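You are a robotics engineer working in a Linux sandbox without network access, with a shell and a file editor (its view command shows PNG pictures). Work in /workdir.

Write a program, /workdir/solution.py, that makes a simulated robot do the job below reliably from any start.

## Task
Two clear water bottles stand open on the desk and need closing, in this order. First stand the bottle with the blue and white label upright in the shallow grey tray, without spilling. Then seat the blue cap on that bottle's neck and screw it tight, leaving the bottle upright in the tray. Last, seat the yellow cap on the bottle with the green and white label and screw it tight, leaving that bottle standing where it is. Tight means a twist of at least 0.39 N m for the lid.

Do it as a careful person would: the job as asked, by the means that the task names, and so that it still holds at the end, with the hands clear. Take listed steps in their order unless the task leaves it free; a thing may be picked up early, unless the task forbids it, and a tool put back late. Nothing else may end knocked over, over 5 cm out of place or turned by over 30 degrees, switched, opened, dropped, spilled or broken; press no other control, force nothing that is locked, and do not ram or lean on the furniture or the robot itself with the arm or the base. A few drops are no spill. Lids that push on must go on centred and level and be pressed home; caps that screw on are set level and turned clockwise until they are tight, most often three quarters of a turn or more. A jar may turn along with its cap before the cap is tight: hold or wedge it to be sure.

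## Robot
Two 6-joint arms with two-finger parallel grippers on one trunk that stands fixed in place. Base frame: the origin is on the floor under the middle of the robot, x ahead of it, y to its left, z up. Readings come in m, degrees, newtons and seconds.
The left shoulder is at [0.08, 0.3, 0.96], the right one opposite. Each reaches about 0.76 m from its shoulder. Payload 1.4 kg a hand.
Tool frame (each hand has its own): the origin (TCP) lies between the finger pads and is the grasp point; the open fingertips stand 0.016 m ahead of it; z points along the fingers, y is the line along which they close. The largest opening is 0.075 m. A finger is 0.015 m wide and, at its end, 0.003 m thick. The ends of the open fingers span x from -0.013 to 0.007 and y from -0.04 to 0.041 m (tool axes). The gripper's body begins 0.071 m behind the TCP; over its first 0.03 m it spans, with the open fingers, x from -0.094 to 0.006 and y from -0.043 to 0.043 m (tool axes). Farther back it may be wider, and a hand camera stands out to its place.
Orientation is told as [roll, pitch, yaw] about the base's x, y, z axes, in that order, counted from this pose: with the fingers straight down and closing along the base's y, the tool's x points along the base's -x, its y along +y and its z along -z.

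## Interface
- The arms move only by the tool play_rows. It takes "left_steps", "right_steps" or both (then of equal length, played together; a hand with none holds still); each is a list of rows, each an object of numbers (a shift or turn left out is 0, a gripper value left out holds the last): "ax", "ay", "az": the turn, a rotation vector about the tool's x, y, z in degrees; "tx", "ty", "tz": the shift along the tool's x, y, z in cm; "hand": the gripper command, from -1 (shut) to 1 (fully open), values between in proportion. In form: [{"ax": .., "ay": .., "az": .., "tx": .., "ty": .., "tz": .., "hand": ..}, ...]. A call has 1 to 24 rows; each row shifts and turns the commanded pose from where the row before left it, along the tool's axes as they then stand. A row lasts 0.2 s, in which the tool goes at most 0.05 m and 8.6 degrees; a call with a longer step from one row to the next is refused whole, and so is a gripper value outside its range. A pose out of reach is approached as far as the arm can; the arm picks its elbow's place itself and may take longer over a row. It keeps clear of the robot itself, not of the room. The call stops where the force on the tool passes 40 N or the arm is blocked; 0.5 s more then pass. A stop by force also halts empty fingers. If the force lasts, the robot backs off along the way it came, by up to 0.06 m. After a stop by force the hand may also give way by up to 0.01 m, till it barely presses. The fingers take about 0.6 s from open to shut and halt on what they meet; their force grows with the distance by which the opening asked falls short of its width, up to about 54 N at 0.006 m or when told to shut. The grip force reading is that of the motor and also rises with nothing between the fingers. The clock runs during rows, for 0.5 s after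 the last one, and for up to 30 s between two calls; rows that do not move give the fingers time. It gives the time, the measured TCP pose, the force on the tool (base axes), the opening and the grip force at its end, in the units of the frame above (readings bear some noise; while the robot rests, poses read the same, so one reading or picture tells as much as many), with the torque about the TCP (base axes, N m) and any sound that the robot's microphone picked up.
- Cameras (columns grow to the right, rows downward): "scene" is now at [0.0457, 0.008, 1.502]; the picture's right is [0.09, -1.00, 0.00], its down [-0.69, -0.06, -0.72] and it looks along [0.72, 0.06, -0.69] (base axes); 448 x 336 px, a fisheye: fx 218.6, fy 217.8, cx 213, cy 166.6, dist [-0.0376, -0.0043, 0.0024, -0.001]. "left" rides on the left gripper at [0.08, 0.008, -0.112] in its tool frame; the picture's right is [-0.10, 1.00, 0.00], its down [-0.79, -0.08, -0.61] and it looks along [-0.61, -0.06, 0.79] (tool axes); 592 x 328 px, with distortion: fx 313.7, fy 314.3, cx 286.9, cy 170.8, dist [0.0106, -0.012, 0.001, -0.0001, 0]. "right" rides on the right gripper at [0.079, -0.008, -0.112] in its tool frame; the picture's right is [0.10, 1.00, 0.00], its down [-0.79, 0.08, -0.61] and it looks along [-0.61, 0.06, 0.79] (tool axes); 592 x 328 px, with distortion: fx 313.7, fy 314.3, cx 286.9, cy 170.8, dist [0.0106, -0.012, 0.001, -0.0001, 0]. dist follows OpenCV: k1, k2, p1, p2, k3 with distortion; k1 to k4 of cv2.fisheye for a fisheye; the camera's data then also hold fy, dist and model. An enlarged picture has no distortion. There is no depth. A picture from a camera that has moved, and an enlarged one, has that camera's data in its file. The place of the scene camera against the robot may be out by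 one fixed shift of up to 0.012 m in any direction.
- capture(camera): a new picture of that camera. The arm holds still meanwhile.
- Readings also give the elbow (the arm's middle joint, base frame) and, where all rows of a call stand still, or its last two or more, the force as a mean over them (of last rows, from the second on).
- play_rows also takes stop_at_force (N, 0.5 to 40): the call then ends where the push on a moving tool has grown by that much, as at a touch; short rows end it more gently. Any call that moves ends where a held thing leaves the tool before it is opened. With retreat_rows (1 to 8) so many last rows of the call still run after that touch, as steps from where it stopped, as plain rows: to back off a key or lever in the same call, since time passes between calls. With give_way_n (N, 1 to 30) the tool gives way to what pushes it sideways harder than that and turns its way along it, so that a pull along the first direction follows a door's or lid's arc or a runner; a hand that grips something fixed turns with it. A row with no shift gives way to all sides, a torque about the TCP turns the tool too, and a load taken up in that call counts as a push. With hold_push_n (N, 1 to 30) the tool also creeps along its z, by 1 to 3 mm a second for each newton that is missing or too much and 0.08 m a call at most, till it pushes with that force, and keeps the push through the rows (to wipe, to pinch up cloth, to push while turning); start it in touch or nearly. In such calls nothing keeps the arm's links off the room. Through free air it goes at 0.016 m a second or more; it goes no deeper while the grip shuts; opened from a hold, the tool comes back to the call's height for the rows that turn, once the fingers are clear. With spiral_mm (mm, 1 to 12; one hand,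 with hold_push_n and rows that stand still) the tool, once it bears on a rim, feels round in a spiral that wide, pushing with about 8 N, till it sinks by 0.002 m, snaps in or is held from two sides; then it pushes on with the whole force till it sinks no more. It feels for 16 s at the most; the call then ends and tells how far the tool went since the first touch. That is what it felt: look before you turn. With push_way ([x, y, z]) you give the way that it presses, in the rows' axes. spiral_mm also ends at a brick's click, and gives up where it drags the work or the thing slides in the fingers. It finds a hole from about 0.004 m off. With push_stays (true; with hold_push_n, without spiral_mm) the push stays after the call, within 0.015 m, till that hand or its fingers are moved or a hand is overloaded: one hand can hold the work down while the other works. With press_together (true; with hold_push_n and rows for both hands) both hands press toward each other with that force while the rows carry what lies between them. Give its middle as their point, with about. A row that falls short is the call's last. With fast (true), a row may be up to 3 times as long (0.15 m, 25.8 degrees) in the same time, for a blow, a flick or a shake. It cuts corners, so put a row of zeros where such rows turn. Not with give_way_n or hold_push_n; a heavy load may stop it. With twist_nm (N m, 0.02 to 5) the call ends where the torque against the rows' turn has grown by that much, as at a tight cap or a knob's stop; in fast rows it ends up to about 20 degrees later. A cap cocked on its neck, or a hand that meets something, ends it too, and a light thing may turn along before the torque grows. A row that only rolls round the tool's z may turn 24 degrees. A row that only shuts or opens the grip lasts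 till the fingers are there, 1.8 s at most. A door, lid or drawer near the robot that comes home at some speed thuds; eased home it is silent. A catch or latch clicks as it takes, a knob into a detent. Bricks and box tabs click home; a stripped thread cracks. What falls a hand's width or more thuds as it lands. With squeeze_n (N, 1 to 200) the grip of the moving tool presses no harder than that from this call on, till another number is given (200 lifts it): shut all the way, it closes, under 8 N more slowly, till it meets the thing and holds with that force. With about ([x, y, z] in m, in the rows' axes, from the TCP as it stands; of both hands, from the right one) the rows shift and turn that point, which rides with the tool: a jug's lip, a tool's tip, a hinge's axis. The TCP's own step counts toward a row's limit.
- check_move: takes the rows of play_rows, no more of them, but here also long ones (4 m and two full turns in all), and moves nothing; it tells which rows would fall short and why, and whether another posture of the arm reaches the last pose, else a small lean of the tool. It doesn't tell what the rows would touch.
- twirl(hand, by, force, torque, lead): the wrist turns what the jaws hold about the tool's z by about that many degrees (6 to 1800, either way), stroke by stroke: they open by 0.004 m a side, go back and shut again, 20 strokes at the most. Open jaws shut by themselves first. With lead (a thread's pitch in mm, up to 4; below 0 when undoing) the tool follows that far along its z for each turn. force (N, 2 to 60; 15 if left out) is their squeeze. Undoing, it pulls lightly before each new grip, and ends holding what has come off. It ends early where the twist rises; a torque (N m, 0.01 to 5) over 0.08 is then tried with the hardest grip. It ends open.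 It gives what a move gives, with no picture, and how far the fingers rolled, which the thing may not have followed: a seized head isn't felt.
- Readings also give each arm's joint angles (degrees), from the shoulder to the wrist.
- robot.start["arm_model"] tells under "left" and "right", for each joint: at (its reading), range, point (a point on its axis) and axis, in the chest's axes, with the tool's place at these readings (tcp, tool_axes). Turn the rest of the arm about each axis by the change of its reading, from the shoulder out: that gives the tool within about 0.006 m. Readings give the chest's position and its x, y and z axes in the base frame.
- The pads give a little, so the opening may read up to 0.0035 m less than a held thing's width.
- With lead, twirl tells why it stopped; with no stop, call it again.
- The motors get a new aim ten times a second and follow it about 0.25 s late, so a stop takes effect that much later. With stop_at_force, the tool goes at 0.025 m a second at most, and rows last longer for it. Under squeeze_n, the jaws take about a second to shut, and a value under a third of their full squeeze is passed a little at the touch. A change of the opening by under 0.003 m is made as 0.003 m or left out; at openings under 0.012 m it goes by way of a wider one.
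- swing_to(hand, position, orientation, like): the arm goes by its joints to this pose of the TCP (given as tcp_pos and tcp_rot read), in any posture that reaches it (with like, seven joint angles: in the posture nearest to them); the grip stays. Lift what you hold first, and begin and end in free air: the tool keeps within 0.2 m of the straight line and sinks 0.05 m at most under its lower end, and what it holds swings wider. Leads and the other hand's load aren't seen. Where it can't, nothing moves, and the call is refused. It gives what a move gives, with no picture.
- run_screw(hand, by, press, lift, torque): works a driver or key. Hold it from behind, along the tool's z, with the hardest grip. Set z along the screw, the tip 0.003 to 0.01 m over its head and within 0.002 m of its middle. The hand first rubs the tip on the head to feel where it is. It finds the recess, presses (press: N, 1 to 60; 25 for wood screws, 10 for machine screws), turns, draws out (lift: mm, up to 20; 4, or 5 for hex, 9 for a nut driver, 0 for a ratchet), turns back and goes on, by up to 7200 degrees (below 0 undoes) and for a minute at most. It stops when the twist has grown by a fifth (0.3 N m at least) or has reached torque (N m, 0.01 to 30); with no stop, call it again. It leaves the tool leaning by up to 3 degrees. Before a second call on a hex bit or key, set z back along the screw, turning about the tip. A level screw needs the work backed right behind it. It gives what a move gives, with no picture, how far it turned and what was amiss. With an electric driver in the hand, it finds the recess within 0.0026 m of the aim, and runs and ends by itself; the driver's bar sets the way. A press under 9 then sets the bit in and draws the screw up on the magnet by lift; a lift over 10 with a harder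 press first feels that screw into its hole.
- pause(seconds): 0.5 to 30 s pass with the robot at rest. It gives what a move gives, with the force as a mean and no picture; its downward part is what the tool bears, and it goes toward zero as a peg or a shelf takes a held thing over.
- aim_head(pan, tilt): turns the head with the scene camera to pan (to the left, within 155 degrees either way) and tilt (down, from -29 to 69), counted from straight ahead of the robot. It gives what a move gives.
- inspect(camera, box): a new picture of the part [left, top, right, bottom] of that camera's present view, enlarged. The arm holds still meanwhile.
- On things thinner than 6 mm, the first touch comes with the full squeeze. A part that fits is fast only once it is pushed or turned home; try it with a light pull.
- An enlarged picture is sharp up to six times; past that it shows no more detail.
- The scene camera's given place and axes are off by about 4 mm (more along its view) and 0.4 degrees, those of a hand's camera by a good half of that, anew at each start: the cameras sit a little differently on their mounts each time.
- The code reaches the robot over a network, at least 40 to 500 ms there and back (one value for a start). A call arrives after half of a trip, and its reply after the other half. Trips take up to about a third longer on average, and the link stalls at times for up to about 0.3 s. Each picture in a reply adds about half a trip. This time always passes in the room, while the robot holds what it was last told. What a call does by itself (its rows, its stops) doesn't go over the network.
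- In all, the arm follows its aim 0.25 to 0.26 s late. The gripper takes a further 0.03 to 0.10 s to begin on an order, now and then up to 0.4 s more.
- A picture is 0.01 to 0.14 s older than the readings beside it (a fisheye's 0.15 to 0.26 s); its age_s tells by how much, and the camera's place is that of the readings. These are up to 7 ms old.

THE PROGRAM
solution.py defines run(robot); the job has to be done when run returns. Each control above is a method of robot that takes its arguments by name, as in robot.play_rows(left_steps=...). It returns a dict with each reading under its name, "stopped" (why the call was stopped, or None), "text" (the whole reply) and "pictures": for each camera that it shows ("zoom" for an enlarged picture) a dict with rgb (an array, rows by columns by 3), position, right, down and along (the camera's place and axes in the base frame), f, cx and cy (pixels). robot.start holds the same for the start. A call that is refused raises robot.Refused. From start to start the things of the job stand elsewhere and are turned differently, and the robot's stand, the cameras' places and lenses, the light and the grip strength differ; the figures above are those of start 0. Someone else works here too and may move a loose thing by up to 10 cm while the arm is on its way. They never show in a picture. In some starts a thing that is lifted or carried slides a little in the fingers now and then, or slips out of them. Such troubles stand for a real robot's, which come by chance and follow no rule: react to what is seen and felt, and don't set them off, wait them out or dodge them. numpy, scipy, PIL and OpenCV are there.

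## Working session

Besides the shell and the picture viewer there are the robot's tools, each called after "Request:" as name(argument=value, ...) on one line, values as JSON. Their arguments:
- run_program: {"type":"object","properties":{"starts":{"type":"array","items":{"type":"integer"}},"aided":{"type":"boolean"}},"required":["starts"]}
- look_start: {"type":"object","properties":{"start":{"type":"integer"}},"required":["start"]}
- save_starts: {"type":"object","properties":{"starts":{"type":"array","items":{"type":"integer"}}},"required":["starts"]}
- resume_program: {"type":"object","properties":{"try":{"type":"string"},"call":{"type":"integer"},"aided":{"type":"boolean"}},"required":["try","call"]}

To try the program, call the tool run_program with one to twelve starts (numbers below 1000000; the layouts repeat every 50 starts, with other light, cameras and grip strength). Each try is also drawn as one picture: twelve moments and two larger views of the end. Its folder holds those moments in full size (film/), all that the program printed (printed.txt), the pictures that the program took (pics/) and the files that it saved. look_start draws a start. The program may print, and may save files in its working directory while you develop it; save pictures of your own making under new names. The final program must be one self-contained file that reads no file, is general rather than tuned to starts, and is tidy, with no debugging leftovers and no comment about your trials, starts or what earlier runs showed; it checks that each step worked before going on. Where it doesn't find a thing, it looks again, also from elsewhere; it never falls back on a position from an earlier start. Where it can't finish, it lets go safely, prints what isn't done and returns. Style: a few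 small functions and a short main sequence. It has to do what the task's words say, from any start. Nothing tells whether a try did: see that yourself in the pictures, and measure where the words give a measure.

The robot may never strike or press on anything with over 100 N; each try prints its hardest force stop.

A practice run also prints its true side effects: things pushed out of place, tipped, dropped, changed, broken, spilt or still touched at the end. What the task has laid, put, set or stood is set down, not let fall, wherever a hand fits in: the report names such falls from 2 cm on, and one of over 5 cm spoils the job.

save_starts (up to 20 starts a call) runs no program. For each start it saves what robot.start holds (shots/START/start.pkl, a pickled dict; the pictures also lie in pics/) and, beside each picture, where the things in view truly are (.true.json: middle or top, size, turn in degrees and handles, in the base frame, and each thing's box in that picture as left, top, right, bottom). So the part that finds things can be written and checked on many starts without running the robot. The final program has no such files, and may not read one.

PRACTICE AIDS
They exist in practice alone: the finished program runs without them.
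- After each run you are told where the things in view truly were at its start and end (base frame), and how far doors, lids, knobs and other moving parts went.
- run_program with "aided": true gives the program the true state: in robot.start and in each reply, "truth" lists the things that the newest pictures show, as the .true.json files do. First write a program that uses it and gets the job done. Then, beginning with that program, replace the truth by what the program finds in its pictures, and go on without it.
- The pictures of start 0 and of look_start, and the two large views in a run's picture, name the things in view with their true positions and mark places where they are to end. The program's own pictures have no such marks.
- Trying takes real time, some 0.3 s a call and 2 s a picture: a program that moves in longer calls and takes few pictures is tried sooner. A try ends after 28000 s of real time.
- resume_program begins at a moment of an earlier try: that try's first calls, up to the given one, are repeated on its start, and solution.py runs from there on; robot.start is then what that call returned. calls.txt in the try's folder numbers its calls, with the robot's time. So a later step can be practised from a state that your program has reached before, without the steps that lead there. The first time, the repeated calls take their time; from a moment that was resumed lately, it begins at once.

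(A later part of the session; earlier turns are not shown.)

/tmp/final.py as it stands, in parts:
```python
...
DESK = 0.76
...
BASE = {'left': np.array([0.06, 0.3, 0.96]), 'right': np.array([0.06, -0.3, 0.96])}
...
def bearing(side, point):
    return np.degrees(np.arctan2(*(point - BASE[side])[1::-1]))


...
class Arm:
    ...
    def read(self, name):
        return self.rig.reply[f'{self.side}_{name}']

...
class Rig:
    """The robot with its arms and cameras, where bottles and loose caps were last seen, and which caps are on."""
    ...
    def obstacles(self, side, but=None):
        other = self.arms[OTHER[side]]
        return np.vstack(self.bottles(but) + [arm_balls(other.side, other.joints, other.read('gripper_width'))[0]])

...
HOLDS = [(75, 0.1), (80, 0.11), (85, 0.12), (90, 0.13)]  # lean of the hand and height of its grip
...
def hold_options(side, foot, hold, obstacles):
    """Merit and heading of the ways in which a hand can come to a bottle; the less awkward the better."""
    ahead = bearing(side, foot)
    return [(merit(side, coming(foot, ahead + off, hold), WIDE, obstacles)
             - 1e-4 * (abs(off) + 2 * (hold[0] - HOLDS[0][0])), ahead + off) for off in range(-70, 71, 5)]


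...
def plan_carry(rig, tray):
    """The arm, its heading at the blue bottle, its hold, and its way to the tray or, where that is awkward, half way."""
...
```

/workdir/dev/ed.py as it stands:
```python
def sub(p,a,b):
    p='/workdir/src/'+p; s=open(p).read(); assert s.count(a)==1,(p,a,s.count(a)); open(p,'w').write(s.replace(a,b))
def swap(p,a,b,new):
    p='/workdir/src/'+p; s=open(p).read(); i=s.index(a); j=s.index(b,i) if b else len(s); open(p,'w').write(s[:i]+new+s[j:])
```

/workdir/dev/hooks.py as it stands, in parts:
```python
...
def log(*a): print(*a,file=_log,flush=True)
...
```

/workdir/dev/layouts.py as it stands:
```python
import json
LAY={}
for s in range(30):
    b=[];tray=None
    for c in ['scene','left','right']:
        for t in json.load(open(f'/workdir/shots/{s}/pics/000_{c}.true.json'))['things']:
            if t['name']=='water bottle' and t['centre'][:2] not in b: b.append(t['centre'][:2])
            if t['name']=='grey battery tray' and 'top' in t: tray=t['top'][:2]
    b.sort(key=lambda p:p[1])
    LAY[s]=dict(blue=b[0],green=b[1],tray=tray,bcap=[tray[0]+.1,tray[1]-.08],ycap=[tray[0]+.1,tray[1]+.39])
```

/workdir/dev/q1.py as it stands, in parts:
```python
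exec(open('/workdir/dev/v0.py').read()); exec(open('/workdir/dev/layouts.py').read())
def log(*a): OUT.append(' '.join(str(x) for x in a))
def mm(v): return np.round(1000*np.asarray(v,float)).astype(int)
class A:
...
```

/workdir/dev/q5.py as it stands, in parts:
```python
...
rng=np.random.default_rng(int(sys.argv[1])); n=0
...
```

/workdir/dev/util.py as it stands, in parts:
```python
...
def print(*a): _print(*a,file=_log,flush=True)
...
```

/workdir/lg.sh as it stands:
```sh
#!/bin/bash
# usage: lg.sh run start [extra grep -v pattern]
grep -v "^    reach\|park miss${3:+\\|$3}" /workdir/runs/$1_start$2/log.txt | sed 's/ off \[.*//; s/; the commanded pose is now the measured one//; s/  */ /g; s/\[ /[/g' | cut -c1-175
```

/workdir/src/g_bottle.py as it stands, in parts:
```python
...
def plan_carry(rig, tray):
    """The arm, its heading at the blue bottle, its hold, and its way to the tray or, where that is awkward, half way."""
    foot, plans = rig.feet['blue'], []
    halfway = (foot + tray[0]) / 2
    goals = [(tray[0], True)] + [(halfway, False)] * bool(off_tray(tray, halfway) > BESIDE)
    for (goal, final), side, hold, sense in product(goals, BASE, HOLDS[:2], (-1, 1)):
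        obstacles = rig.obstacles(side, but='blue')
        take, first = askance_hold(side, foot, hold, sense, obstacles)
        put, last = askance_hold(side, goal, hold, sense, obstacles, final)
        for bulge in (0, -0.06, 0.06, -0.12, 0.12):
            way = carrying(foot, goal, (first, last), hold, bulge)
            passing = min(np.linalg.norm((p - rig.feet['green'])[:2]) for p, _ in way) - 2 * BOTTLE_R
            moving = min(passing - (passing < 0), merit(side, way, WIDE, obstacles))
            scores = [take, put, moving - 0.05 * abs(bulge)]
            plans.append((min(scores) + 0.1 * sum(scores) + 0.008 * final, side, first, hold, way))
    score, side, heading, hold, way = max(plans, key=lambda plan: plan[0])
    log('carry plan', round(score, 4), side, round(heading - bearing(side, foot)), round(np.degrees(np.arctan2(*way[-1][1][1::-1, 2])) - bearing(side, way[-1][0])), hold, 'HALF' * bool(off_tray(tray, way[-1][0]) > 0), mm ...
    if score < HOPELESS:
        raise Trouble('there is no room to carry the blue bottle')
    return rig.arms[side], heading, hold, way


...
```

Request:
run_program(starts=[250,150,204,254,113,163], aided=true)

```text
start 250: the program ran to its end; ended at 604 s after 325 calls; force stops 0; side effects: none; picture: runs/044_start250/film.png
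truly, at the start (base frame, m): water bottle middle [0.607, 0.088, 0.866], turned -7.0 degrees; grey battery tray top [0.53, -0.16, 0.763], turned 0.0 degrees; water bottle middle [0.53, 0.276, 0.866], turned -46.0 degrees; grey battery tray middle [0.53, -0.16, 0.766], turned 0.0 degrees; lid middle [0.63, -0.24, 0.766], turned -90.0 degrees; green practice board middle [0.745, -0.085, 0.774], turned -90.0 degrees; steel board holder middle [0.745, -0.085, 0.767], turned -90.0 degrees; soldering iron middle [0.811, -0.205, 0.799], turned -90.0 degrees; soldering iron rest middle [0.81, -0.19, 0.783], turned -90.0 degrees; top desk drawer middle [0.635, -0.569, 0.618], slid to 0.0 (shut 0.0, open 0.36)
truly, at the end (base frame, m): water bottle middle [0.532, -0.172, 0.87], turned -26.0 degrees; water bottle middle [0.527, 0.277, 0.866], turned -49.0 degrees; lid middle [0.527, 0.277, 0.97], turned -30.0 degrees; lid middle [0.532, -0.172, 0.974], turned -18.0 degrees; grey battery tray middle [0.534, -0.167, 0.766], turned 0.0 degrees
truly, parts that move: top desk drawer slides from 0 (shut) to 360 (open) mm: 0 at the start, 0 to 0 on the way, 0 at the end; test button slides from 0 (shut) to 2 (open) mm: -0 at the start, -0 to -0 on the way, -0 at the end; tester contact spring slides from 0 (shut) to 2 (open) mm: -0 at the start, -0 to -0 on the way, -0 at the end; yellow bell button slides from 0 (shut) to 2 (open) mm: -0 at the start, -0 to -0 on the way, -0 at the end; yellow propeller turns from 0 (shut) to 360 (open) degrees: -0 at the start, -0 to -0 on the way, -0 at the end; servo dial turns from 0 (shut) to 180 (open) degrees: 0 at the start, 0 to 0 on the way, 0 at the end; motor switch slides from 0 (shut) to 12 (open) mm: 0 at the start, 0 to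 0 on the way, 0 at the end; servo arm turns from 0 (shut) to 180 (open) degrees: 0 at the start, 0 to 0 on the way, 0 at the end
all done

start 150: the program ran to its end; ended at 591 s after 343 calls; force stops 0; side effects: none; picture: runs/044_start150/film.png
truly, at the start (base frame, m): water bottle middle [0.607, 0.088, 0.866], turned -7.0 degrees; grey battery tray top [0.53, -0.16, 0.763], turned 0.0 degrees; water bottle middle [0.53, 0.276, 0.866], turned -46.0 degrees; grey battery tray middle [0.53, -0.16, 0.766], turned 0.0 degrees; lid middle [0.63, -0.24, 0.766], turned -90.0 degrees; lid middle [0.63, 0.23, 0.766], turned -90.0 degrees; green practice board middle [0.745, -0.085, 0.774], turned -90.0 degrees; steel board holder middle [0.745, -0.085, 0.767], turned -90.0 degrees; soldering iron middle [0.811, -0.205, 0.799], turned -90.0 degrees; soldering iron rest middle [0.81, -0.19, 0.783], turned -90.0 degrees; top desk drawer middle [0.635, -0.569, 0.618], slid to 0.0 (shut 0.0, open 0.36)
truly, at the end (base frame, m): water bottle middle [0.535, -0.171, 0.87], turned -27.0 degrees; grey battery tray top [0.533, -0.166, 0.763], turned -1.0 degrees; water bottle middle [0.528, 0.279, 0.866], turned -52.0 degrees; lid middle [0.528, 0.279, 0.97], turned -24.0 degrees; lid middle [0.535, -0.171, 0.974], turned -18.0 degrees; grey battery tray middle [0.533, -0.166, 0.766], turned -1.0 degrees
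truly, parts that move: top desk drawer slides from 0 (shut) to 360 (open) mm: 0 at the start, 0 to 0 on the way, 0 at the end; test button slides from 0 (shut) to 2 (open) mm: -0 at the start, -0 to -0 on the way, -0 at the end; tester contact spring slides from 0 (shut) to 2 (open) mm: -0 at the start, -0 to -0 on the way, -0 at the end; yellow bell button slides from 0 (shut) to 2 (open) mm: -0 at the start, -0 to -0 on the way, -0 at the end; yellow propeller turns from 0 (shut) to 360 (open) degrees: -0 at the start, -0 to -0 on the way, -0 at the end; servo dial turns from 0 (shut) to 180 (open) degrees: 0 at the start, 0 to 0 on the way, 0 at the end; motor switch slides from 0 (shut) to 12 (open) mm: 0 at the start, 0 to 0 on the way, 0 at the end; servo arm turns from 0 (shut) to 180 (open) degrees: 0 at the start, 0 to 0 on the way, 0 at the end
all done

start 204: the program ran to its end; ended at 513 s after 350 calls; force stops 0; side effects: none; picture: runs/044_start204/film.png
truly, at the start (base frame, m): water bottle middle [0.633, 0.148, 0.866], turned 75.0 degrees; grey battery tray top [0.48, -0.11, 0.763], turned 0.0 degrees; water bottle middle [0.505, 0.327, 0.866], turned -41.0 degrees; grey battery tray middle [0.48, -0.11, 0.766], turned 0.0 degrees; lid middle [0.58, -0.19, 0.766], turned -90.0 degrees; lid middle [0.58, 0.28, 0.766], turned -90.0 degrees; soldering iron middle [0.761, -0.155, 0.799], turned -90.0 degrees; top desk drawer middle [0.585, -0.519, 0.618], slid to 0.0 (shut 0.0, open 0.36); empty white reel middle [0.635, -0.595, 0.772], turned -70.0 degrees; soldering iron rest middle [0.76, -0.14, 0.783], turned -90.0 degrees; green practice board middle [0.695, -0.035, 0.774], turned -90.0 degrees; steel board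 holder middle [0.695, -0.035, 0.767], turned -90.0 degrees
truly, at the end (base frame, m): water bottle middle [0.487, -0.116, 0.87], turned 88.0 degrees; grey battery tray top [0.481, -0.111, 0.763], turned 0.0 degrees; water bottle middle [0.503, 0.324, 0.866], turned -51.0 degrees; lid middle [0.503, 0.324, 0.97], turned -150.0 degrees; lid middle [0.487, -0.116, 0.974], turned -50.0 degrees; grey battery tray middle [0.481, -0.111, 0.766], turned 0.0 degrees
truly, parts that move: top desk drawer slides from 0 (shut) to 360 (open) mm: 0 at the start, 0 to 0 on the way, 0 at the end; test button slides from 0 (shut) to 2 (open) mm: -0 at the start, -0 to -0 on the way, -0 at the end; yellow propeller turns from 0 (shut) to 360 (open) degrees: -0 at the start, -0 to -0 on the way, -0 at the end; servo arm turns from 0 (shut) to 180 (open) degrees: 0 at the start, 0 to 0 on the way, 0 at the end; first bay contact spring slides from 0 (shut) to 2 (open) mm: -0 at the start, -0 to -0 on the way, -0 at the end; second bay contact spring slides from 0 (shut) to 2 (open) mm: -0 at the start, -0 to -0 on the way, -0 at the end; tester contact spring slides from 0 (shut) to 2 (open) mm: -0 at the start, -0 to -0 on the way, -0 at the end; yellow bell button slides from 0 (shut) to 2 (open) mm: -0 at the start, -0 to -0 on the way, -0 at the end
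all done

start 254: the program ran to its end; ended at 593 s after 379 calls; force stops 0; side effects: none; picture: runs/044_start254/film.png
truly, at the start (base frame, m): water bottle middle [0.633, 0.148, 0.866], turned 75.0 degrees; grey battery tray top [0.48, -0.11, 0.763], turned 0.0 degrees; water bottle middle [0.505, 0.327, 0.866], turned -41.0 degrees; grey battery tray middle [0.48, -0.11, 0.766], turned 0.0 degrees; lid middle [0.58, -0.19, 0.766], turned -90.0 degrees; lid middle [0.58, 0.28, 0.766], turned -90.0 degrees; soldering iron middle [0.761, -0.155, 0.799], turned -90.0 degrees; top desk drawer middle [0.585, -0.519, 0.618], slid to 0.0 (shut 0.0, open 0.36); empty white reel middle [0.635, -0.595, 0.772], turned -70.0 degrees; soldering iron rest middle [0.76, -0.14, 0.783], turned -90.0 degrees; green practice board middle [0.695, -0.035, 0.774], turned -90.0 degrees; steel board holder middle [0.695, -0.035, 0.767], turned -90.0 degrees
truly, at the end (base frame, m): water bottle middle [0.478, -0.114, 0.87], turned 57.0 degrees; water bottle middle [0.5, 0.327, 0.866], turned -34.0 degrees; lid middle [0.5, 0.327, 0.97], turned -126.0 degrees; lid middle [0.478, -0.114, 0.974], turned -16.0 degrees; grey battery tray middle [0.48, -0.111, 0.766], turned 0.0 degrees
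truly, parts that move: top desk drawer slides from 0 (shut) to 360 (open) mm: 0 at the start, 0 to 0 on the way, 0 at the end; test button slides from 0 (shut) to 2 (open) mm: -0 at the start, -0 to -0 on the way, -0 at the end; first bay contact spring slides from 0 (shut) to 2 (open) mm: -0 at the start, -0 to -0 on the way, -0 at the end; servo dial turns from 0 (shut) to 180 (open) degrees: 0 at the start, 0 to 0 on the way, 0 at the end; second bay contact spring slides from 0 (shut) to 2 (open) mm: -0 at the start, -0 to -0 on the way, -0 at the end; yellow propeller turns from 0 (shut) to 360 (open) degrees: -0 at the start, -0 to -0 on the way, -0 at the end; spray head slides from 0 (shut) to 5 (open) mm: -0 at the start, -0 to -0 on the way, -0 at the end; yellow bell button slides from 0 (shut) to 2 (open) mm: -0 at the start, -0 to -0 on the way, -0 at the end
all done

start 113: the program ran to its end; ended at 495 s after 334 calls; force stops 0; side effects: none; picture: runs/044_start113/film.png
truly, at the start (base frame, m): water bottle middle [0.512, -0.049, 0.866], turned 171.0 degrees; grey battery tray top [0.38, -0.21, 0.763], turned 0.0 degrees; water bottle middle [0.355, 0.204, 0.866], turned -16.0 degrees; lid middle [0.48, -0.29, 0.766], turned -90.0 degrees; grey battery tray middle [0.38, -0.21, 0.766], turned 0.0 degrees; lid middle [0.48, 0.18, 0.766], turned -90.0 degrees; board power switch middle [0.641, 0.357, 0.782], slid to 0.0 (shut 0.0, open 0.012); servo dial middle [0.652, 0.27, 0.79], turned to 0.0 degrees (shut 0.0, open 180.0); soldering iron middle [0.661, -0.255, 0.799], turned -90.0 degrees; green practice board middle [0.595, -0.135, 0.774], turned -90.0 degrees; transistor bag middle [0.607, 0.45, 0.765];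 steel board holder middle [0.595, -0.135, 0.767], turned -90.0 degrees; yellow bell button middle [0.652, 0.223, 0.779], slid to -0.0 (shut 0.0, open 0.002); soldering iron rest middle [0.66, -0.24, 0.783], turned -90.0 degrees; experiment board middle [0.7, 0.26, 0.78], turned -87.0 degrees; blue nine volt battery middle [0.747, 0.361, 0.801], turned -87.0 degrees
truly, at the end (base frame, m): water bottle middle [0.383, -0.219, 0.87], turned 159.0 degrees; water bottle middle [0.353, 0.21, 0.866], turned -14.0 degrees; lid middle [0.353, 0.21, 0.97], turned 101.0 degrees; lid middle [0.383, -0.219, 0.974], turned -61.0 degrees; grey battery tray middle [0.382, -0.213, 0.766], turned -1.0 degrees; transistor bag middle [0.607, 0.45, 0.765]; board power switch middle [0.641, 0.357, 0.782], slid to 0.0 (shut 0.0, open 0.012); servo dial middle [0.652, 0.27, 0.79], turned to 0.0 degrees (shut 0.0, open 180.0); soldering iron middle [0.661, -0.255, 0.799], turned -90.0 degrees
truly, parts that move: board power switch slides from 0 (shut) to 12 (open) mm: 0 at the start, 0 to 0 on the way, 0 at the end; servo dial turns from 0 (shut) to 180 (open) degrees: 0 at the start, 0 to 0 on the way, 0 at the end; yellow bell button slides from 0 (shut) to 2 (open) mm: -0 at the start, -0 to -0 on the way, -0 at the end; kitchen scale tare button slides from 0 (shut) to 2 (open) mm: -0 at the start, -0 to -0 on the way, -0 at the end; top desk drawer slides from 0 (shut) to 360 (open) mm: 0 at the start, 0 to 0 on the way, 0 at the end; motor switch slides from 0 (shut) to 12 (open) mm: 0 at the start, 0 to 0 on the way, 0 at the end; first bay contact spring slides from 0 (shut) to 2 (open) mm: -0 at the start, -0 to -0 on the way, -0 at the end; test button slides from 0 (shut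) to 2 (open) mm: -0 at the start, -0 to -0 on the way, -0 at the end
all done

start 163: the program ran to its end; ended at 551 s after 330 calls; force stops 0; side effects: none; picture: runs/044_start163/film.png
truly, at the start (base frame, m): water bottle middle [0.512, -0.049, 0.866], turned 171.0 degrees; grey battery tray top [0.38, -0.21, 0.763], turned 0.0 degrees; water bottle middle [0.355, 0.204, 0.866], turned -16.0 degrees; lid middle [0.48, -0.29, 0.766], turned -90.0 degrees; grey battery tray middle [0.38, -0.21, 0.766], turned 0.0 degrees; lid middle [0.48, 0.18, 0.766], turned -90.0 degrees; soldering iron middle [0.661, -0.255, 0.799], turned -90.0 degrees; green practice board middle [0.595, -0.135, 0.774], turned -90.0 degrees; steel board holder middle [0.595, -0.135, 0.767], turned -90.0 degrees; yellow bell button middle [0.652, 0.223, 0.779], slid to -0.0 (shut 0.0, open 0.002); transistor bag middle [0.607, 0.45, 0.765]; soldering iron rest middle [0.66, -0.24, 0.783], turned -90.0 degrees; experiment board middle [0.7, 0.26, 0.78], turned -87.0 degrees; blue nine volt battery middle [0.747, 0.361, 0.801], turned -87.0 degrees; yellow battery tester middle [0.645, 0.055, 0.774], turned -94.0 degrees; enter key middle [0.647, 0.58, 0.782], slid to -0.0 (shut 0.0, open 0.002)
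truly, at the end (base frame, m): water bottle middle [0.382, -0.219, 0.87], turned 160.0 degrees; water bottle middle [0.346, 0.211, 0.866], turned -12.0 degrees; lid middle [0.346, 0.211, 0.97], turned 104.0 degrees; lid middle [0.382, -0.219, 0.974], turned -64.0 degrees; grey battery tray middle [0.383, -0.214, 0.766], turned 0.0 degrees; transistor bag middle [0.607, 0.45, 0.765]; soldering iron middle [0.661, -0.255, 0.799], turned -90.0 degrees
truly, parts that move: yellow bell button slides from 0 (shut) to 2 (open) mm: -0 at the start, -0 to -0 on the way, -0 at the end; enter key slides from 0 (shut) to 2 (open) mm: -0 at the start, -0 to -0 on the way, -0 at the end; kitchen scale tare button slides from 0 (shut) to 2 (open) mm: -0 at the start, -0 to -0 on the way, -0 at the end; top desk drawer slides from 0 (shut) to 360 (open) mm: 0 at the start, 0 to 0 on the way, 0 at the end; servo dial turns from 0 (shut) to 180 (open) degrees: 0 at the start, 0 to 0 on the way, 0 at the end; board power switch slides from 0 (shut) to 12 (open) mm: 0 at the start, 0 to 0 on the way, 0 at the end; motor switch slides from 0 (shut) to 12 (open) mm: 0 at the start, 0 to 0 on the way, 0 at the end; yellow propeller turns from 0 (shut) to 360 (open) degrees: -0 at the start, -0 to -0 on the way, -0 at the end
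all done
```

```bash
cd /workdir && for s in 250 150 204 254 113 163; do echo "== $s"; ./lg.sh 044 $s "stops so far" | grep "carry plan\|TROUBLE\|GIVE\|PEEK bottle-tray\|pick plan\|over:" | cut -c1-140; done
```

```text
== 250
 PEEK bottle-tray [77. 248. 100.] tilt 0 [0.76, 0.973]
carry plan 0.053 right 40 45 (75, 0.1) [0. 0. 0.]
 PEEK bottle-tray [75. 248. 118.] tilt 0 [0.777, 0.991]
 over: tray [0.4 0.3 0. ] [0.33 0.88 0.84 0.4 ] bottle [-1.3 2. 1.1] [0.3 -1.9] [0.29 0.35 0.37 0.77 0.5 ]
 PEEK bottle-tray [-3. -1. 123.] tilt 1 [0.782, 0.997]
 over: tray [-0.4 -0. 0. ] [0.36 0.88 0.84 0.52] bottle [-1.6 1.4 1. ] [-0.2 -0.7] [0.27 0.34 0.32 0.72 0.51]
 PEEK bottle-tray [1. -2. 125.] tilt 0 [0.784, 0.997]
 PEEK bottle-tray [1. -3. 104.] tilt 0 [0.764, 0.977]
 PEEK bottle-tray [1. -3. 104.] tilt 0 [0.764, 0.977]
pick plan right 0.0231 40 35
 PEEK bottle-tray [-2. -5. 104.] tilt 0 [0.764, 0.977]
pick plan left -0.0033 50 35
== 150
 PEEK bottle-tray [77. 248. 100.] tilt 0 [0.76, 0.973]
carry plan 0.0527 right 40 45 (75, 0.1) [0. 0. 0.]
 PEEK bottle-tray [76. 250. 117.] tilt 0 [0.776, 0.99]
 over: tray [0.4 -0.3 0. ] [0.36 0.88 0.85 0.53] bottle [-0.7 4.2 1. ] [-0.4 -1.2] [0.27 0.28 0.26 0.76 0.52]
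 PEEK bottle-tray [3. 2. 125.] tilt 1 [0.784, 0.998]
 over: tray [0.4 -0.1 0. ] [0.42 0.87 0.84 0.4 ] bottle [-0.4 4.5 1.1] [-0.5 -0.7] [0.25 0.28 0.24 0.76 0.51]
 PEEK bottle-tray [4. -3. 126.] tilt 0 [0.785, 0.998]
 PEEK bottle-tray [5. -2. 104.] tilt 0 [0.764, 0.977]
 PEEK bottle-tray [5. -2. 104.] tilt 0 [0.764, 0.977]
pick plan right 0.0197 35 35
 PEEK bottle-tray [2. -5. 104.] tilt 0 [0.764, 0.977]
pick plan left -0.0004 50 40
pick plan left 0.04 0 35
== 204
 PEEK bottle-tray [153. 258. 100.] tilt 0 [0.76, 0.973]
carry plan 0.0468 right 25 45 (80, 0.11) [0. 0. 0.]
 PEEK bottle-tray [150. 259. 114.] tilt 1 [0.773, 0.987]
 over: tray [4. -0.5 0. ] [0.01 0.89 0.87 0.44] bottle [-0.6 6.7 0.8] [-0.2 0.4] [0.23 0.22 0.63 0.77 0.52]
 PEEK bottle-tray [-4. 6. 123.] tilt 1 [0.782, 0.996]
 over: tray [4.1 -0.3 0. ] [0.19 0.89 0.87 0.44] bottle [-1.2 7.4 0.3] [-0.1 0. ] [0.23 0.22 0.5 0.75 0.53]
 PEEK bottle-tray [2. -1. 123.] tilt 0 [0.782, 0.996]
 PEEK bottle-tray [5. -1. 104.] tilt 0 [0.764, 0.977]
 PEEK bottle-tray [5. -1. 104.] tilt 0 [0.764, 0.977]
pick plan right 0.0202 75 35
 PEEK bottle-tray [6. -5. 104.] tilt 0 [0.764, 0.977]
pick plan left 0.0132 -105 -30
pick plan left 0.04 0 35
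== 254
 PEEK bottle-tray [153. 258. 100.] tilt 0 [0.76, 0.973]
carry plan 0.0466 left 45 45 (75, 0.1) HALF [0. 0. 0.]
 PEEK bottle-tray [154. 258. 120.] tilt 1 [0.779, 0.993]
 PEEK bottle-tray [81. 132. 100.] tilt 0 [0.76, 0.973]
carry plan 0.0546 right 45 45 (75, 0.1) [0. 0. 0.]
 PEEK bottle-tray [81. 134. 123.] tilt 0 [0.783, 0.996]
 over: tray [0.7 -0.1 0. ] [0.27 0.88 0.89 0.45] bottle [-2.2 1.9 0.6] [-0.6 0.3] [0.24 0.18 0.42 0.75 0.48]
 PEEK bottle-tray [1. -1. 126.] tilt 1 [0.785, 0.999]
 PEEK bottle-tray [2. 0. 104.] tilt 0 [0.764, 0.977]
 PEEK bottle-tray [2. 0. 104.] tilt 0 [0.764, 0.977]
pick plan right 0.0264 40 35
 PEEK bottle-tray [-2. -3. 104.] tilt 0 [0.764, 0.977]
pick plan left 0.013 -110 -30
pick plan left 0.04 0 35
== 113
 PEEK bottle-tray [132. 161. 100.] tilt 0 [0.76, 0.973]
carry plan 0.0531 right 45 45 (75, 0.1) [0. -0. 0.]
 PEEK bottle-tray [129. 161. 125.] tilt 0 [0.784, 0.998]
 over: tray [0.7 -0.6 0. ] [0.45 0.87 0.85 0.39] bottle [-1.3 1.2 1.3] [-0.4 -0.9] [0.12 0.25 0.54 0.65 0.32]
 PEEK bottle-tray [0. 0. 126.] tilt 0 [0.785, 0.999]
 over: tray [0.3 -0.4 0. ] [0.56 0.91 0.85 0.32] bottle [-1.6 0.5 1.3] [-0. -0.3] [0.14 0.25 0.48 0.64 0.34]
 PEEK bottle-tray [2. -3. 126.] tilt 0 [0.785, 0.998]
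 PEEK bottle-tray [4. -2. 104.] tilt 0 [0.764, 0.977]
 PEEK bottle-tray [4. -2. 104.] tilt 0 [0.764, 0.977]
pick plan right 0.0241 90 35
 PEEK bottle-tray [1. -6. 104.] tilt 0 [0.764, 0.977]
pick plan left 0.0224 -85 35
== 163
 PEEK bottle-tray [132. 161. 100.] tilt 0 [0.76, 0.973]
carry plan 0.0546 right 45 45 (75, 0.1) [0. -0. 0.]
 PEEK bottle-tray [128. 162. 125.] tilt 0 [0.784, 0.997]
 over: tray [0.8 -1.5 0. ] [0.37 0.82 0.82 0.35] bottle [-1.1 3.1 0.8] [-0.6 -0.6] [0.15 0.25 0.57 0.72 0.41]
 PEEK bottle-tray [-1. 3. 126.] tilt 0 [0.785, 0.999]
 over: tray [0.3 -1.5 0. ] [0.51 0.83 0.83 0.36] bottle [-1.5 1.7 1. ] [0.1 0. ] [0.16 0.26 0.49 0.71 0.45]
 PEEK bottle-tray [1. -4. 123.] tilt 1 [0.782, 0.996]
 PEEK bottle-tray [4. -2. 104.] tilt 0 [0.764, 0.977]
 PEEK bottle-tray [4. -2. 104.] tilt 0 [0.764, 0.977]
pick plan right 0.024 90 35
 PEEK bottle-tray [-1. -5. 104.] tilt 0 [0.764, 0.977]
pick plan left 0.0222 -85 35
```

```bash
cd /workdir && python3 - <<'E'
exec(open('/workdir/dev/ed.py').read())
sub('g_bottle.py','0.008 * final','0.005 * final')
sub('g_bottle.py',"and its way to the tray or, where that is awkward, half way.","and its way to the tray or, if that is awkward, half way.")
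import numpy as np
exec(open('/workdir/dev/layouts.py').read())
for s,l in LAY.items():
    g=np.array(l['green']);b=np.array(l['blue']);t=np.array(l['tray']);c=np.array(l['ycap'])
    print(s,'tray',t,'green-tray',(g-t).round(3),'blue-tray',(b-t).round(3),'green-cap',(g-c).round(3),round(np.linalg.norm(g-c),3),'g-b',round(np.linalg.norm(g-b),3))
E
cat dev/q5.py
```

```text
0 tray [ 0.53 -0.16] green-tray [0.    0.436] blue-tray [0.077 0.248] green-cap [-0.1    0.046] 0.11 g-b 0.203
1 tray [ 0.43 -0.16] green-tray [-0.032  0.231] blue-tray [0.064 0.094] green-cap [-0.132 -0.159] 0.207 g-b 0.167
2 tray [ 0.48 -0.21] green-tray [0.043 0.247] blue-tray [0.096 0.157] green-cap [-0.057 -0.143] 0.154 g-b 0.104
3 tray [ 0.48 -0.16] green-tray [-0.027  0.456] blue-tray [0.095 0.182] green-cap [-0.127  0.066] 0.143 g-b 0.3
4 tray [ 0.48 -0.11] green-tray [0.025 0.437] blue-tray [0.153 0.258] green-cap [-0.075  0.047] 0.089 g-b 0.22
5 tray [ 0.43 -0.16] green-tray [-0.008  0.222] blue-tray [0.089 0.195] green-cap [-0.108 -0.168] 0.2 g-b 0.101
6 tray [ 0.38 -0.21] green-tray [0.013 0.325] blue-tray [0.062 0.209] green-cap [-0.087 -0.065] 0.109 g-b 0.126
7 tray [ 0.43 -0.11] green-tray [0.027 0.435] blue-tray [0.075 0.178] green-cap [-0.073  0.045] 0.086 g-b 0.261
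8 tray [ 0.43 -0.11] green-tray [-0.002  0.386] blue-tray [0.105 0.109] green-cap [-0.102 -0.004] 0.102 g-b 0.297
9 tray [ 0.38 -0.16] green-tray [0.034 0.246] blue-tray [0.172 0.178] green-cap [-0.066 -0.144] 0.158 g-b 0.154
10 tray [ 0.43 -0.11] green-tray [-0.021  0.186] blue-tray [0.098 0.128] green-cap [-0.121 -0.204] 0.237 g-b 0.132
11 tray [ 0.43 -0.11] green-tray [0.003 0.181] blue-tray [0.051 0.087] green-cap [-0.097 -0.209] 0.23 g-b 0.106
12 tray [ 0.43 -0.16] green-tray [-0.02   0.338] blue-tray [0.1   0.264] green-cap [-0.12  -0.052] 0.131 g-b 0.141
13 tray [ 0.38 -0.21] green-tray [-0.025  0.414] blue-tray [0.132 0.161] green-cap [-0.125  0.024] 0.127 g-b 0.298
14 tray [ 0.43 -0.11] green-tray [-0.053  0.25 ] blue-tray [0.029 0.112] green-cap [-0.153 -0.14 ] 0.207 g-b 0.161
15 tray [ 0.48 -0.11] green-tray [0.001 0.288] blue-tray [0.073 0.143] green-cap [-0.099 -0.102] 0.142 g-b 0.162
16 tray [ 0.38 -0.16] green-tray [0.021 0.411] blue-tray [0.089 0.287] green-cap [-0.079  0.021] 0.082 g-b 0.141
17 tray [ 0.43 -0.16] green-tray [0.082 0.308] blue-tray [0.11  0.171] green-cap [-0.018 -0.082] 0.084 g-b 0.14
18 tray [ 0.43 -0.16] green-tray [-0.021  0.3  ] blue-tray [0.163 0.229] green-cap [-0.121 -0.09 ] 0.151 g-b 0.197
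19 tray [ 0.43 -0.16] green-tray [0.087 0.306] blue-tray [0.121 0.117] green-cap [-0.013 -0.084] 0.085 g-b 0.192
20 tray [ 0.48 -0.21] green-tray [0.02  0.228] blue-tray [0.126 0.176] green-cap [-0.08  -0.162] 0.181 g-b 0.118
21 tray [ 0.48 -0.16] green-tray [-0.04   0.323] blue-tray [0.1   0.265] green-cap [-0.14  -0.067] 0.155 g-b 0.152
22 tray [ 0.48 -0.16] green-tray [-0.023  0.29 ] blue-tray [0.113 0.197] green-cap [-0.123 -0.1  ] 0.159 g-b 0.165
23 tray [ 0.38 -0.11] green-tray [0.069 0.257] blue-tray [0.097 0.125] green-cap [-0.031 -0.133] 0.137 g-b 0.135
24 tray [ 0.43 -0.16] green-tray [-0.029  0.35 ] blue-tray [0.135 0.179] green-cap [-0.129 -0.04 ] 0.135 g-b 0.237
25 tray [ 0.43 -0.16] green-tray [0.068 0.244] blue-tray [0.102 0.101] green-cap [-0.032 -0.146] 0.149 g-b 0.147
26 tray [ 0.43 -0.11] green-tray [-0.043  0.355] blue-tray [0.109 0.223] green-cap [-0.143 -0.035] 0.147 g-b 0.201
27 tray [ 0.43 -0.16] green-tray [0.052 0.242] blue-tray [0.082 0.111] green-cap [-0.048 -0.148] 0.156 g-b 0.134
28 tray [ 0.48 -0.11] green-tray [-0.011  0.168] blue-tray [0.105 0.137] green-cap [-0.111 -0.222] 0.248 g-b 0.12
29 tray [ 0.38 -0.16] green-tray [0.085 0.273] blue-tray [0.175 0.176] green-cap [-0.015 -0.117] 0.118 g-b 0.132
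exec(open('/workdir/dev/q1.py').read().split('for s,l in LAY')[0])
rng=np.random.default_rng(int(sys.argv[1])); n=0
def take_cap(arm,tone,centre,plan):
    j=joints_for(arm.side,[cap_pose(centre,plan[1],plan[2],b) for b in (0,ABOVE/2,ABOVE)])
    log('TAKE',arm.side[0],round(plan[0],3),round(plan[1]-bearing(arm.side,centre)),plan[2],'room',mm(room(arm.side,j,NARROW,arm.rig.obstacles(arm.side)).min())); SC.append(plan[0])
while n<int(sys.argv[2]):
    t=np.array([rng.choice([.38,.43,.48,.53],p=[.22,.45,.25,.08]),rng.choice([-.11,-.16,-.21])])
    l=dict(tray=t,blue=t+rng.uniform([.02,.08],[.18,.29]),green=t+rng.uniform([-.055,.165],[.09,.46]),bcap=t+[.1,-.08],ycap=t+[.1,.39])
    d=lambda a,b:np.linalg.norm(l[a]-l[b])
    if d('blue','green')<.083 or d('green','ycap')<.078 or l['blue'][0]>.65: continue
    n+=1; e=rng.normal(0,.005,2); l={k:v+e for k,v in l.items()}
    OUT=[]; SC=[]; g=Rig.__new__(Rig); g.arms={k:A(g,k) for k in BASE}; P=lambda k,z=0:np.r_[l[k],DESK+z]; g.setbacks=0
    g.feet={'blue':P('blue'),'green':P('green')}; g.caps={'blue':P('bcap',CAP_H/2),'yellow':P('ycap',CAP_H/2)}
    try: arm,h,hold,way=plan_carry(g,P('tray')); OUT[-1]=OUT[-1][11:].split(' [')[0]
    except Trouble as t: log(t); OUT[-2]=OUT[-2][11:]
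    SC.append(float(OUT[0].split()[0]))
    g.feet['blue']=P('tray')
    for label,side in(('blue','right'),('green','left')):
        d=g.arms[side]
        try: st,h,hold=plan_closing(d,label); OUT[-1]=OUT[-1][11:]; SC.append(float(OUT[-1].split()[0]))
        except Trouble as t: log(t); SC.append(-1)
        fetch_cap(d,CAP_OF[label],None)
    if min(SC)<.005: print(n,{k:mm(v).tolist() for k,v in l.items() if k in('tray','blue','green')},'\n    ',' | '.join(OUT),flush=True)
```

```bash
cd /workdir && python3 - <<'E'
s=open('dev/q5.py').read()
s=s.replace("t+rng.uniform([.02,.08],[.18,.29]),green=t+rng.uniform([-.055,.165],[.09,.46])","t+rng.uniform([.025,.08],[.18,.29]),green=t+rng.uniform([-.055,.165],[.09,.46])").replace("d('blue','green')<.083 or d('green','ycap')<.078","d('blue','green')<.095 or d('green','ycap')<.08 or d('blue','ycap')<.08")
s=s.replace("""    try: arm,h,hold,way=plan_carry(g,P('tray')); OUT[-1]=OUT[-1][11:].split(' [')[0]
    except Trouble as t: log(t); OUT[-2]=OUT[-2][11:]
    SC.append(float(OUT[0].split()[0]))
""","""    for _ in range(3):
        try: arm,h,hold,way=plan_carry(g,(P('tray'),np.eye(3))); OUT[-1]=OUT[-1][11:]; SC.append(float(OUT[-1].split()[0]))
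        except Trouble as t: log(t); SC.append(-1); break
        if 'HALF' not in OUT[-1]: break
        g.feet['blue']=np.r_[way[-1][0][:2],DESK]
""")
open('dev/q5.py','w').write(s)
E
(OMP_NUM_THREADS=1 python3 dev/q5.py 11 110 > /tmp/mc1.txt & OMP_NUM_THREADS=1 python3 dev/q5.py 12 110 > /tmp/mc2.txt; wait); cat /tmp/mc1.txt /tmp/mc2.txt | cut -c1-260
```

```text
2 {'tray': [433, -214], 'blue': [581, 6], 'green': [453, 192]} 
     0.0516 right 45 45 (75, 0.1)  [0 0 0] | 0.0427 0 0 (90, 0.13) | TAKE r 0.026 90 35 room 37 | 0.0427 0 0 (90, 0.13) | TAKE l -0.003 -30 10 room 0 | TAKE l 0.04 0 35 room 75
5 {'tray': [481, -105], 'blue': [538, 165], 'green': [458, 70]} 
     carry plan -1.1189 left -45 20 (75, 0.1)  [-117   25    0] | there is no room to carry the blue bottle | 0.0412 10 20 (90, 0.13) | TAKE r 0.026 40 35 room 30 | 0.0423 0 -15 (90, 0.13) | TAKE l 0.04 0 35 room 126
25 {'tray': [370, -209], 'blue': [452, -23], 'green': [326, -28]} 
     0.0413 right 60 45 (75, 0.1)  [ 55 -24   0] | 0.0079 40 -60 (75, 0.1) | TAKE r 0.027 90 35 room 37 | close plan -1.2381 0 10 (85, 0.12) | there is no room to close the green bottle | TAKE l 0.04 0 35 room 143
29 {'tray': [379, -204], 'blue': [496, -40], 'green': [342, -30]} 
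     0.049 right 45 45 (75, 0.1)  [0 0 0] | 0.0073 10 20 (85, 0.12) | TAKE r 0.028 90 35 room 38 | close plan -1.2396 0 5 (85, 0.12) | there is no room to close the green bottle | TAKE l 0.04 0 35 room 145
40 {'tray': [482, -214], 'blue': [567, -56], 'green': [561, 68]} 
     0.0516 right 45 45 (75, 0.1)  [0 0 0] | 0.0427 0 0 (90, 0.13) | TAKE r 0.025 50 35 room 30 | close plan -1.1861 0 0 (90, 0.13) | there is no room to close the green bottle | TAKE l 0.034 -65 35 room 41
46 {'tray': [428, -112], 'blue': [606, 157], 'green': [513, 100]} 
     carry plan -1.1226 left -60 -20 (75, 0.1)  [100 -66   0] | there is no room to carry the blue bottle | 0.0433 0 0 (90, 0.13) | TAKE r 0.032 85 35 room 41 | 0.0406 -10 -15 (90, 0.13) | TAKE l 0.04 0 35 room 80
66 {'tray': [484, -216], 'blue': [619, -91], 'green': [555, 46]} 
     0.0516 right 45 45 (75, 0.1)  [0 0 0] | 0.0427 0 0 (90, 0.13) | TAKE r 0.025 50 35 room 30 | close plan -1.1861 0 0 (90, 0.13) | there is no room to close the green bottle | TAKE l 0.036 -40 35 room 41
70 {'tray': [430, -211], 'blue': [520, -114], 'green': [385, -15]} 
     0.0516 right 45 45 (75, 0.1)  [0 0 0] | 0.0398 20 30 (90, 0.13) | TAKE r 0.028 90 35 room 37 | -0.0112 0 25 (85, 0.12) | TAKE l 0.04 0 35 room 127
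100 {'tray': [377, -208], 'blue': [482, 69], 'green': [326, -2]} 
     0.0473 right 45 45 (75, 0.1)  [ 56 -21   0] | 0.0214 10 20 (85, 0.12) | TAKE r 0.027 90 35 room 37 | close plan -1.2133 0 10 (85, 0.12) | there is no room to close the green bottle | TAKE l 0.04 0 35 room 121
7 {'tray': [487, -160], 'blue': [617, 24], 'green': [502, 210]} 
     0.0516 right 45 45 (75, 0.1)  [0 0 0] | 0.0427 0 0 (90, 0.13) | TAKE r 0.025 45 35 room 30 | 0.0427 0 0 (90, 0.13) | TAKE l 0.001 110 -30 room 12 | TAKE l 0.039 10 35 room 43
10 {'tray': [532, -105], 'blue': [572, 37], 'green': [604, 189]} 
     0.0516 right 45 45 (75, 0.1)  [0 0 0] | 0.041 0 0 (90, 0.13) | TAKE r 0.026 40 35 room 30 | close plan -1.1861 0 5 (90, 0.13) | there is no room to close the green bottle | TAKE l 0.02 115 -30 room 41 | TAKE l 0.002 55 35 room 8
17 {'tray': [377, -219], 'blue': [486, -118], 'green': [330, -14]} 
     0.0466 right 45 45 (75, 0.1)  [0 0 0] | 0.0221 10 20 (85, 0.12) | TAKE r 0.026 90 35 room 36 | close plan -1.215 0 10 (85, 0.12) | there is no room to close the green bottle | TAKE l 0.04 0 35 room 122
20 {'tray': [476, -159], 'blue': [624, 95], 'green': [542, 20]} 
     carry plan -1.1023 left -60 -10 (75, 0.1)  [-104   60    0] | there is no room to carry the blue bottle | 0.043 0 -5 (90, 0.13) | TAKE r 0.025 45 35 room 30 | close plan -1.1935 -20 -20 (90, 0.13) | there is no room to close the green bottle | TAKE l 0.04
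29 {'tray': [467, -208], 'blue': [548, 51], 'green': [454, -12]} 
     carry plan -1.1315 left -60 15 (75, 0.1)  [115 -36   0] | there is no room to carry the blue bottle | 0.041 10 15 (90, 0.13) | TAKE r 0.025 50 35 room 30 | 0.0355 -10 -20 (85, 0.12) | TAKE l 0.04 0 35 room 115
31 {'tray': [423, -111], 'blue': [497, 156], 'green': [418, 65]} 
     carry plan -1.1128 left -45 20 (75, 0.1)  [-116   32    0] | there is no room to carry the blue bottle | 0.0411 10 20 (90, 0.13) | TAKE r 0.032 85 35 room 41 | 0.0401 0 -15 (85, 0.12) | TAKE l 0.04 0 35 room 121
33 {'tray': [489, -111], 'blue': [598, 174], 'green': [578, 59]} 
     0.032 left -45 -20 (75, 0.1)  [-112   43    0] | 0.0428 0 0 (90, 0.13) | TAKE r 0.026 40 35 room 30 | close plan -1.2069 -20 -25 (90, 0.13) | there is no room to close the green bottle | TAKE l 0.04 0 35 room 122
49 {'tray': [424, -157], 'blue': [601, 125], 'green': [371, 22]} 
     0.0481 right 35 45 (75, 0.1)  [0 0 0] | 0.0397 20 35 (90, 0.13) | TAKE r 0.031 90 35 room 41 | -0.0098 0 20 (85, 0.12) | TAKE l 0.04 0 35 room 139
58 {'tray': [535, -116], 'blue': [642, 142], 'green': [545, 133]} 
     carry plan -1.1227 left -60 -15 (75, 0.1)  [ 55 -23   0] | there is no room to carry the blue bottle | 0.0413 0 -5 (90, 0.13) | TAKE r 0.025 35 35 room 28 | 0.0401 0 10 (90, 0.13) | TAKE l 0.04 0 35 room 47
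68 {'tray': [385, -210], 'blue': [471, -29], 'green': [336, -23]} 
     0.0504 right 55 45 (75, 0.1)  [0 0 0] | 0.0231 20 25 (85, 0.12) | TAKE r 0.028 90 35 room 37 | close plan -1.2223 0 10 (85, 0.12) | there is no room to close the green bottle | TAKE l 0.04 0 35 room 137
83 {'tray': [423, -111], 'blue': [563, 157], 'green': [466, 86]} 
     carry plan -1.1174 left -60 -5 (75, 0.1)  [-106   56    0] | there is no room to carry the blue bottle | 0.0432 0 0 (90, 0.13) | TAKE r 0.032 85 35 room 41 | 0.0412 -10 -15 (90, 0.13) | TAKE l 0.04 0 35 room 96
85 {'tray': [482, -167], 'blue': [550, -69], 'green': [568, 30]} 
     0.0513 right 45 45 (75, 0.1)  [0 0 0] | 0.0427 0 0 (90, 0.13) | TAKE r 0.025 45 35 room 30 | close plan -1.1943 -10 -15 (90, 0.13) | there is no room to close the green bottle | TAKE l 0.04 0 35 room 94
91 {'tray': [381, -204], 'blue': [552, -122], 'green': [380, 8]} 
     0.0497 right 45 45 (75, 0.1)  [0 0 0] | 0.0424 0 15 (90, 0.13) | TAKE r 0.028 90 35 room 38 | close plan -1.191 0 -5 (85, 0.12) | there is no room to close the green bottle | TAKE l 0.04 0 35 room 99
```

```bash
cd /workdir && cat > dev/q8.py <<'E'
exec(open('/workdir/dev/q1.py').read().split('for s,l in LAY')[0])
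from functools import lru_cache
CASES=[([481,-105],[538,165],[458,70]),([428,-112],[606,157],[513,100]),([476,-159],[624,95],[542,20]),([467,-208],[548,51],[454,-12]),([423,-111],[497,156],[418,65]),([535,-116],[642,142],[545,133]),([423,-111],[563,157],[466,86])]
for t,b,gr in CASES[int(sys.argv[1])::2]:
    OUT=[]; g=Rig.__new__(Rig); g.setbacks=0; g.arms={k:A(g,k) for k in BASE}; P=lambda v:np.r_[np.array(v)/1000,DESK]
    g.feet={'blue':P(b),'green':P(gr)}; foot=P(b); tray=(P(t),np.eye(3))
    print('case',t,b,gr)
    for side in BASE:
        ob=g.obstacles(side,but='blue')
        print('  take',side[0],' '.join(f'{1000*m:3.0f}' if m>-.5 else '  .' for m,h in hold_options(side,foot,HOLDS[0],ob)[::2]))
    for dx in (-.03,0,.03,.06):
        row=[]
        for dy in (-.04,-.08,-.12,-.16,-.2):
            spot=foot+[dx,dy,0]; o=''
            for side in BASE:
                ob=g.obstacles(side,but='blue'); m,h=max(hold_options(side,spot,HOLDS[0],ob))
                o+=f'{side[0]}{1000*m:3.0f}@{h-bearing(side,spot):3.0f} ' if m>-.5 else side[0]+'   .    '
            row.append(o)
        print('  ',mm(dx),'| '.join(row))
E
(OMP_NUM_THREADS=1 python3 dev/q8.py 0 > /tmp/a.txt & OMP_NUM_THREADS=1 python3 dev/q8.py 1 > /tmp/b.txt; wait); cat /tmp/a.txt /tmp/b.txt
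```

```text
case [481, -105] [538, 165] [458, 70]
  take l   .  34  35  36  33  24   4 -11   .   .   .   .   .   .   .
  take r   .   .   .   .   .   .   .   .   .   .   .   .   .   .   .
   -30 l -3@-60 r   .    | l   .    r   .    | l   .    r   .    | l   .    r 16@ 65 | l 16@ 60 r 37@ 30 
   0 l 12@-65 r   .    | l -8@-65 r   .    | l   .    r -2@ 60 | l   .    r 25@ 60 | l 16@ 60 r 39@ 10 
   30 l 34@-60 r-12@ 50 | l 14@-60 r  8@ 55 | l -4@-60 r 24@ 55 | l -8@ 60 r 36@ 35 | l 23@ 60 r 39@ 10 
   60 l 36@-40 r  8@ 40 | l 34@-60 r 22@ 50 | l 21@-60 r 36@ 45 | l 16@-60 r 38@ 25 | l 34@ 55 r 40@  0 
case [476, -159] [624, 95] [542, 20]
  take l   .  28  26  24  19  11  -2   .   .   .   .   .   .   .   .
  take r   .   .   .   .   .   .   .   .   .   .   .   .   .   .   .
   -30 l   .    r   .    | l   .    r   .    | l   .    r -9@ 60 | l-10@ 55 r 28@ 60 | l 15@ 45 r 40@  5 
   0 l  1@-55 r   .    | l   .    r-30@ 60 | l   .    r  7@ 55 | l   .    r 35@ 50 | l  8@ 35 r 40@  5 
   30 l 21@-55 r   .    | l -8@-50 r -4@ 50 | l   .    r 28@ 50 | l-21@ 45 r 37@ 30 | l -6@ 35 r 40@  0 
   60 l 30@-45 r-15@ 35 | l  6@-40 r  6@ 35 | l-13@-40 r 34@ 40 | l   .    r 38@ 20 | l   .    r 40@  0 
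case [423, -111] [497, 156] [418, 65]
  take l   .  34  35  35  31  10   .   .   .   .   .   .   .   .   .
  take r   .   .   .   .   .   .   .   .   .   .   .   .   .   .   .
   -30 l -6@-60 r   .    | l   .    r   .    | l   .    r   .    | l   .    r 20@ 60 | l 21@ 65 r 38@ 25 
   0 l  9@-60 r   .    | l-18@-65 r-24@ 65 | l   .    r  0@ 60 | l   .    r 31@ 65 | l 16@ 65 r 38@ 15 
   30 l 33@-60 r -1@ 55 | l 17@-65 r 15@ 60 | l  3@-65 r 26@ 60 | l -6@-60 r 37@ 30 | l 25@ 60 r 40@  5 
   60 l 36@-45 r 21@ 50 | l 34@-60 r 34@ 55 | l 22@-60 r 36@ 40 | l 22@-60 r 38@ 20 | l 34@ 55 r 40@  0 
case [423, -111] [563, 157] [466, 86]
  take l   .  34  32  26  15   3   .   .   .   .   .   .   .   .   .
  take r   .   .   .   .   .   .   .   .   .   .   .   .   .   .   .
   -30 l   .    r   .    | l   .    r   .    | l   .    r  6@ 60 | l  4@ 60 r 35@ 50 | l 34@ 60 r 40@  0 
   0 l 13@-65 r-14@ 55 | l -8@-65 r  7@ 55 | l   .    r 24@ 60 | l  8@ 60 r 38@ 20 | l 34@ 55 r 40@  0 
   30 l 34@-60 r  1@ 45 | l 13@-60 r 28@ 50 | l  5@-60 r 36@ 35 | l 19@ 60 r 38@ 15 | l 36@ 45 r 40@  0 
   60 l 36@-45 r 19@ 35 | l 33@-60 r 36@ 40 | l 28@-55 r 38@ 20 | l 30@ 55 r 40@  0 | l 36@ 40 r 40@  0 
case [428, -112] [606, 157] [513, 100]
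  take l   .  22  18  11  -0   .   .   .   .   .   .   .   .   .   .
  take r   .   .   .   .   .   .   .   .   .   .   .   .   .   .   .
   -30 l   .    r   .    | l   .    r   .    | l   .    r 13@ 55 | l 21@ 60 r 38@ 20 | l 36@ 45 r 40@  0 
   0 l -2@-60 r   .    | l   .    r  4@ 45 | l   .    r 28@ 50 | l 17@ 55 r 38@ 15 | l 36@ 40 r 40@  0 
   30 l 20@-60 r-16@ 35 | l -3@-60 r 16@ 45 | l -1@ 55 r 37@ 30 | l 24@ 50 r 40@  5 | l 36@ 40 r 40@  0 
   60 l 34@-55 r -5@ 25 | l 19@-55 r 23@ 30 | l  9@-55 r 38@ 20 | l 24@ 45 r 40@  0 | l 33@ 35 r 40@  0 
case [467, -208] [548, 51] [454, -12]
  take l   .  30  28  25  19  10  -3   .   .   .   .   .   .   .   .
  take r   .   .   .   .   .   .   .   .   .   .   .   .   .   .   .
   -30 l   .    r   .    | l   .    r   .    | l   .    r  9@ 65 | l -4@ 60 r 35@ 45 | l 27@ 55 r 38@ 25 
   0 l  9@-60 r -9@ 60 | l -5@-60 r  5@ 60 | l   .    r 25@ 65 | l -1@ 55 r 38@ 25 | l 27@ 45 r 38@ 15 
   30 l 34@-60 r 14@ 60 | l 17@-60 r 31@ 60 | l  6@-55 r 36@ 40 | l  3@-55 r 38@ 20 | l 19@ 45 r 40@  0 
   60 l 36@-40 r 34@ 55 | l 33@-50 r 36@ 45 | l 26@-50 r 37@ 30 | l 13@-45 r 39@ 10 | l  5@ 40 r 40@  0 
case [535, -116] [642, 142] [545, 133]
  take l   .  -7   .   .   .   .   .   .   .   .   .   .   .   .   .
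  take r   .   .   .   .   .   .   .   .   .   .   .   .   .   .   .
   -30 l   .    r   .    | l -4@ 60 r 18@ 45 | l 28@ 60 r 39@  5 | l 36@ 35 r 40@  0 | l 38@ 15 r 40@  0 
   0 l   .    r -2@ 30 | l -4@ 55 r 34@ 35 | l 26@ 55 r 40@  5 | l 37@ 30 r 40@  0 | l 38@ 15 r 40@  0 
   30 l -9@-55 r -2@ 25 | l  5@ 50 r 35@ 25 | l 30@ 45 r 40@  0 | l 37@ 30 r 40@  0 | l 38@ 20 r 40@  0 
   60 l  9@-50 r   .    | l  4@ 45 r 32@ 10 | l 24@ 40 r 40@  0 | l 29@ 30 r 40@  0 | l 31@ 15 r 40@  0 
```

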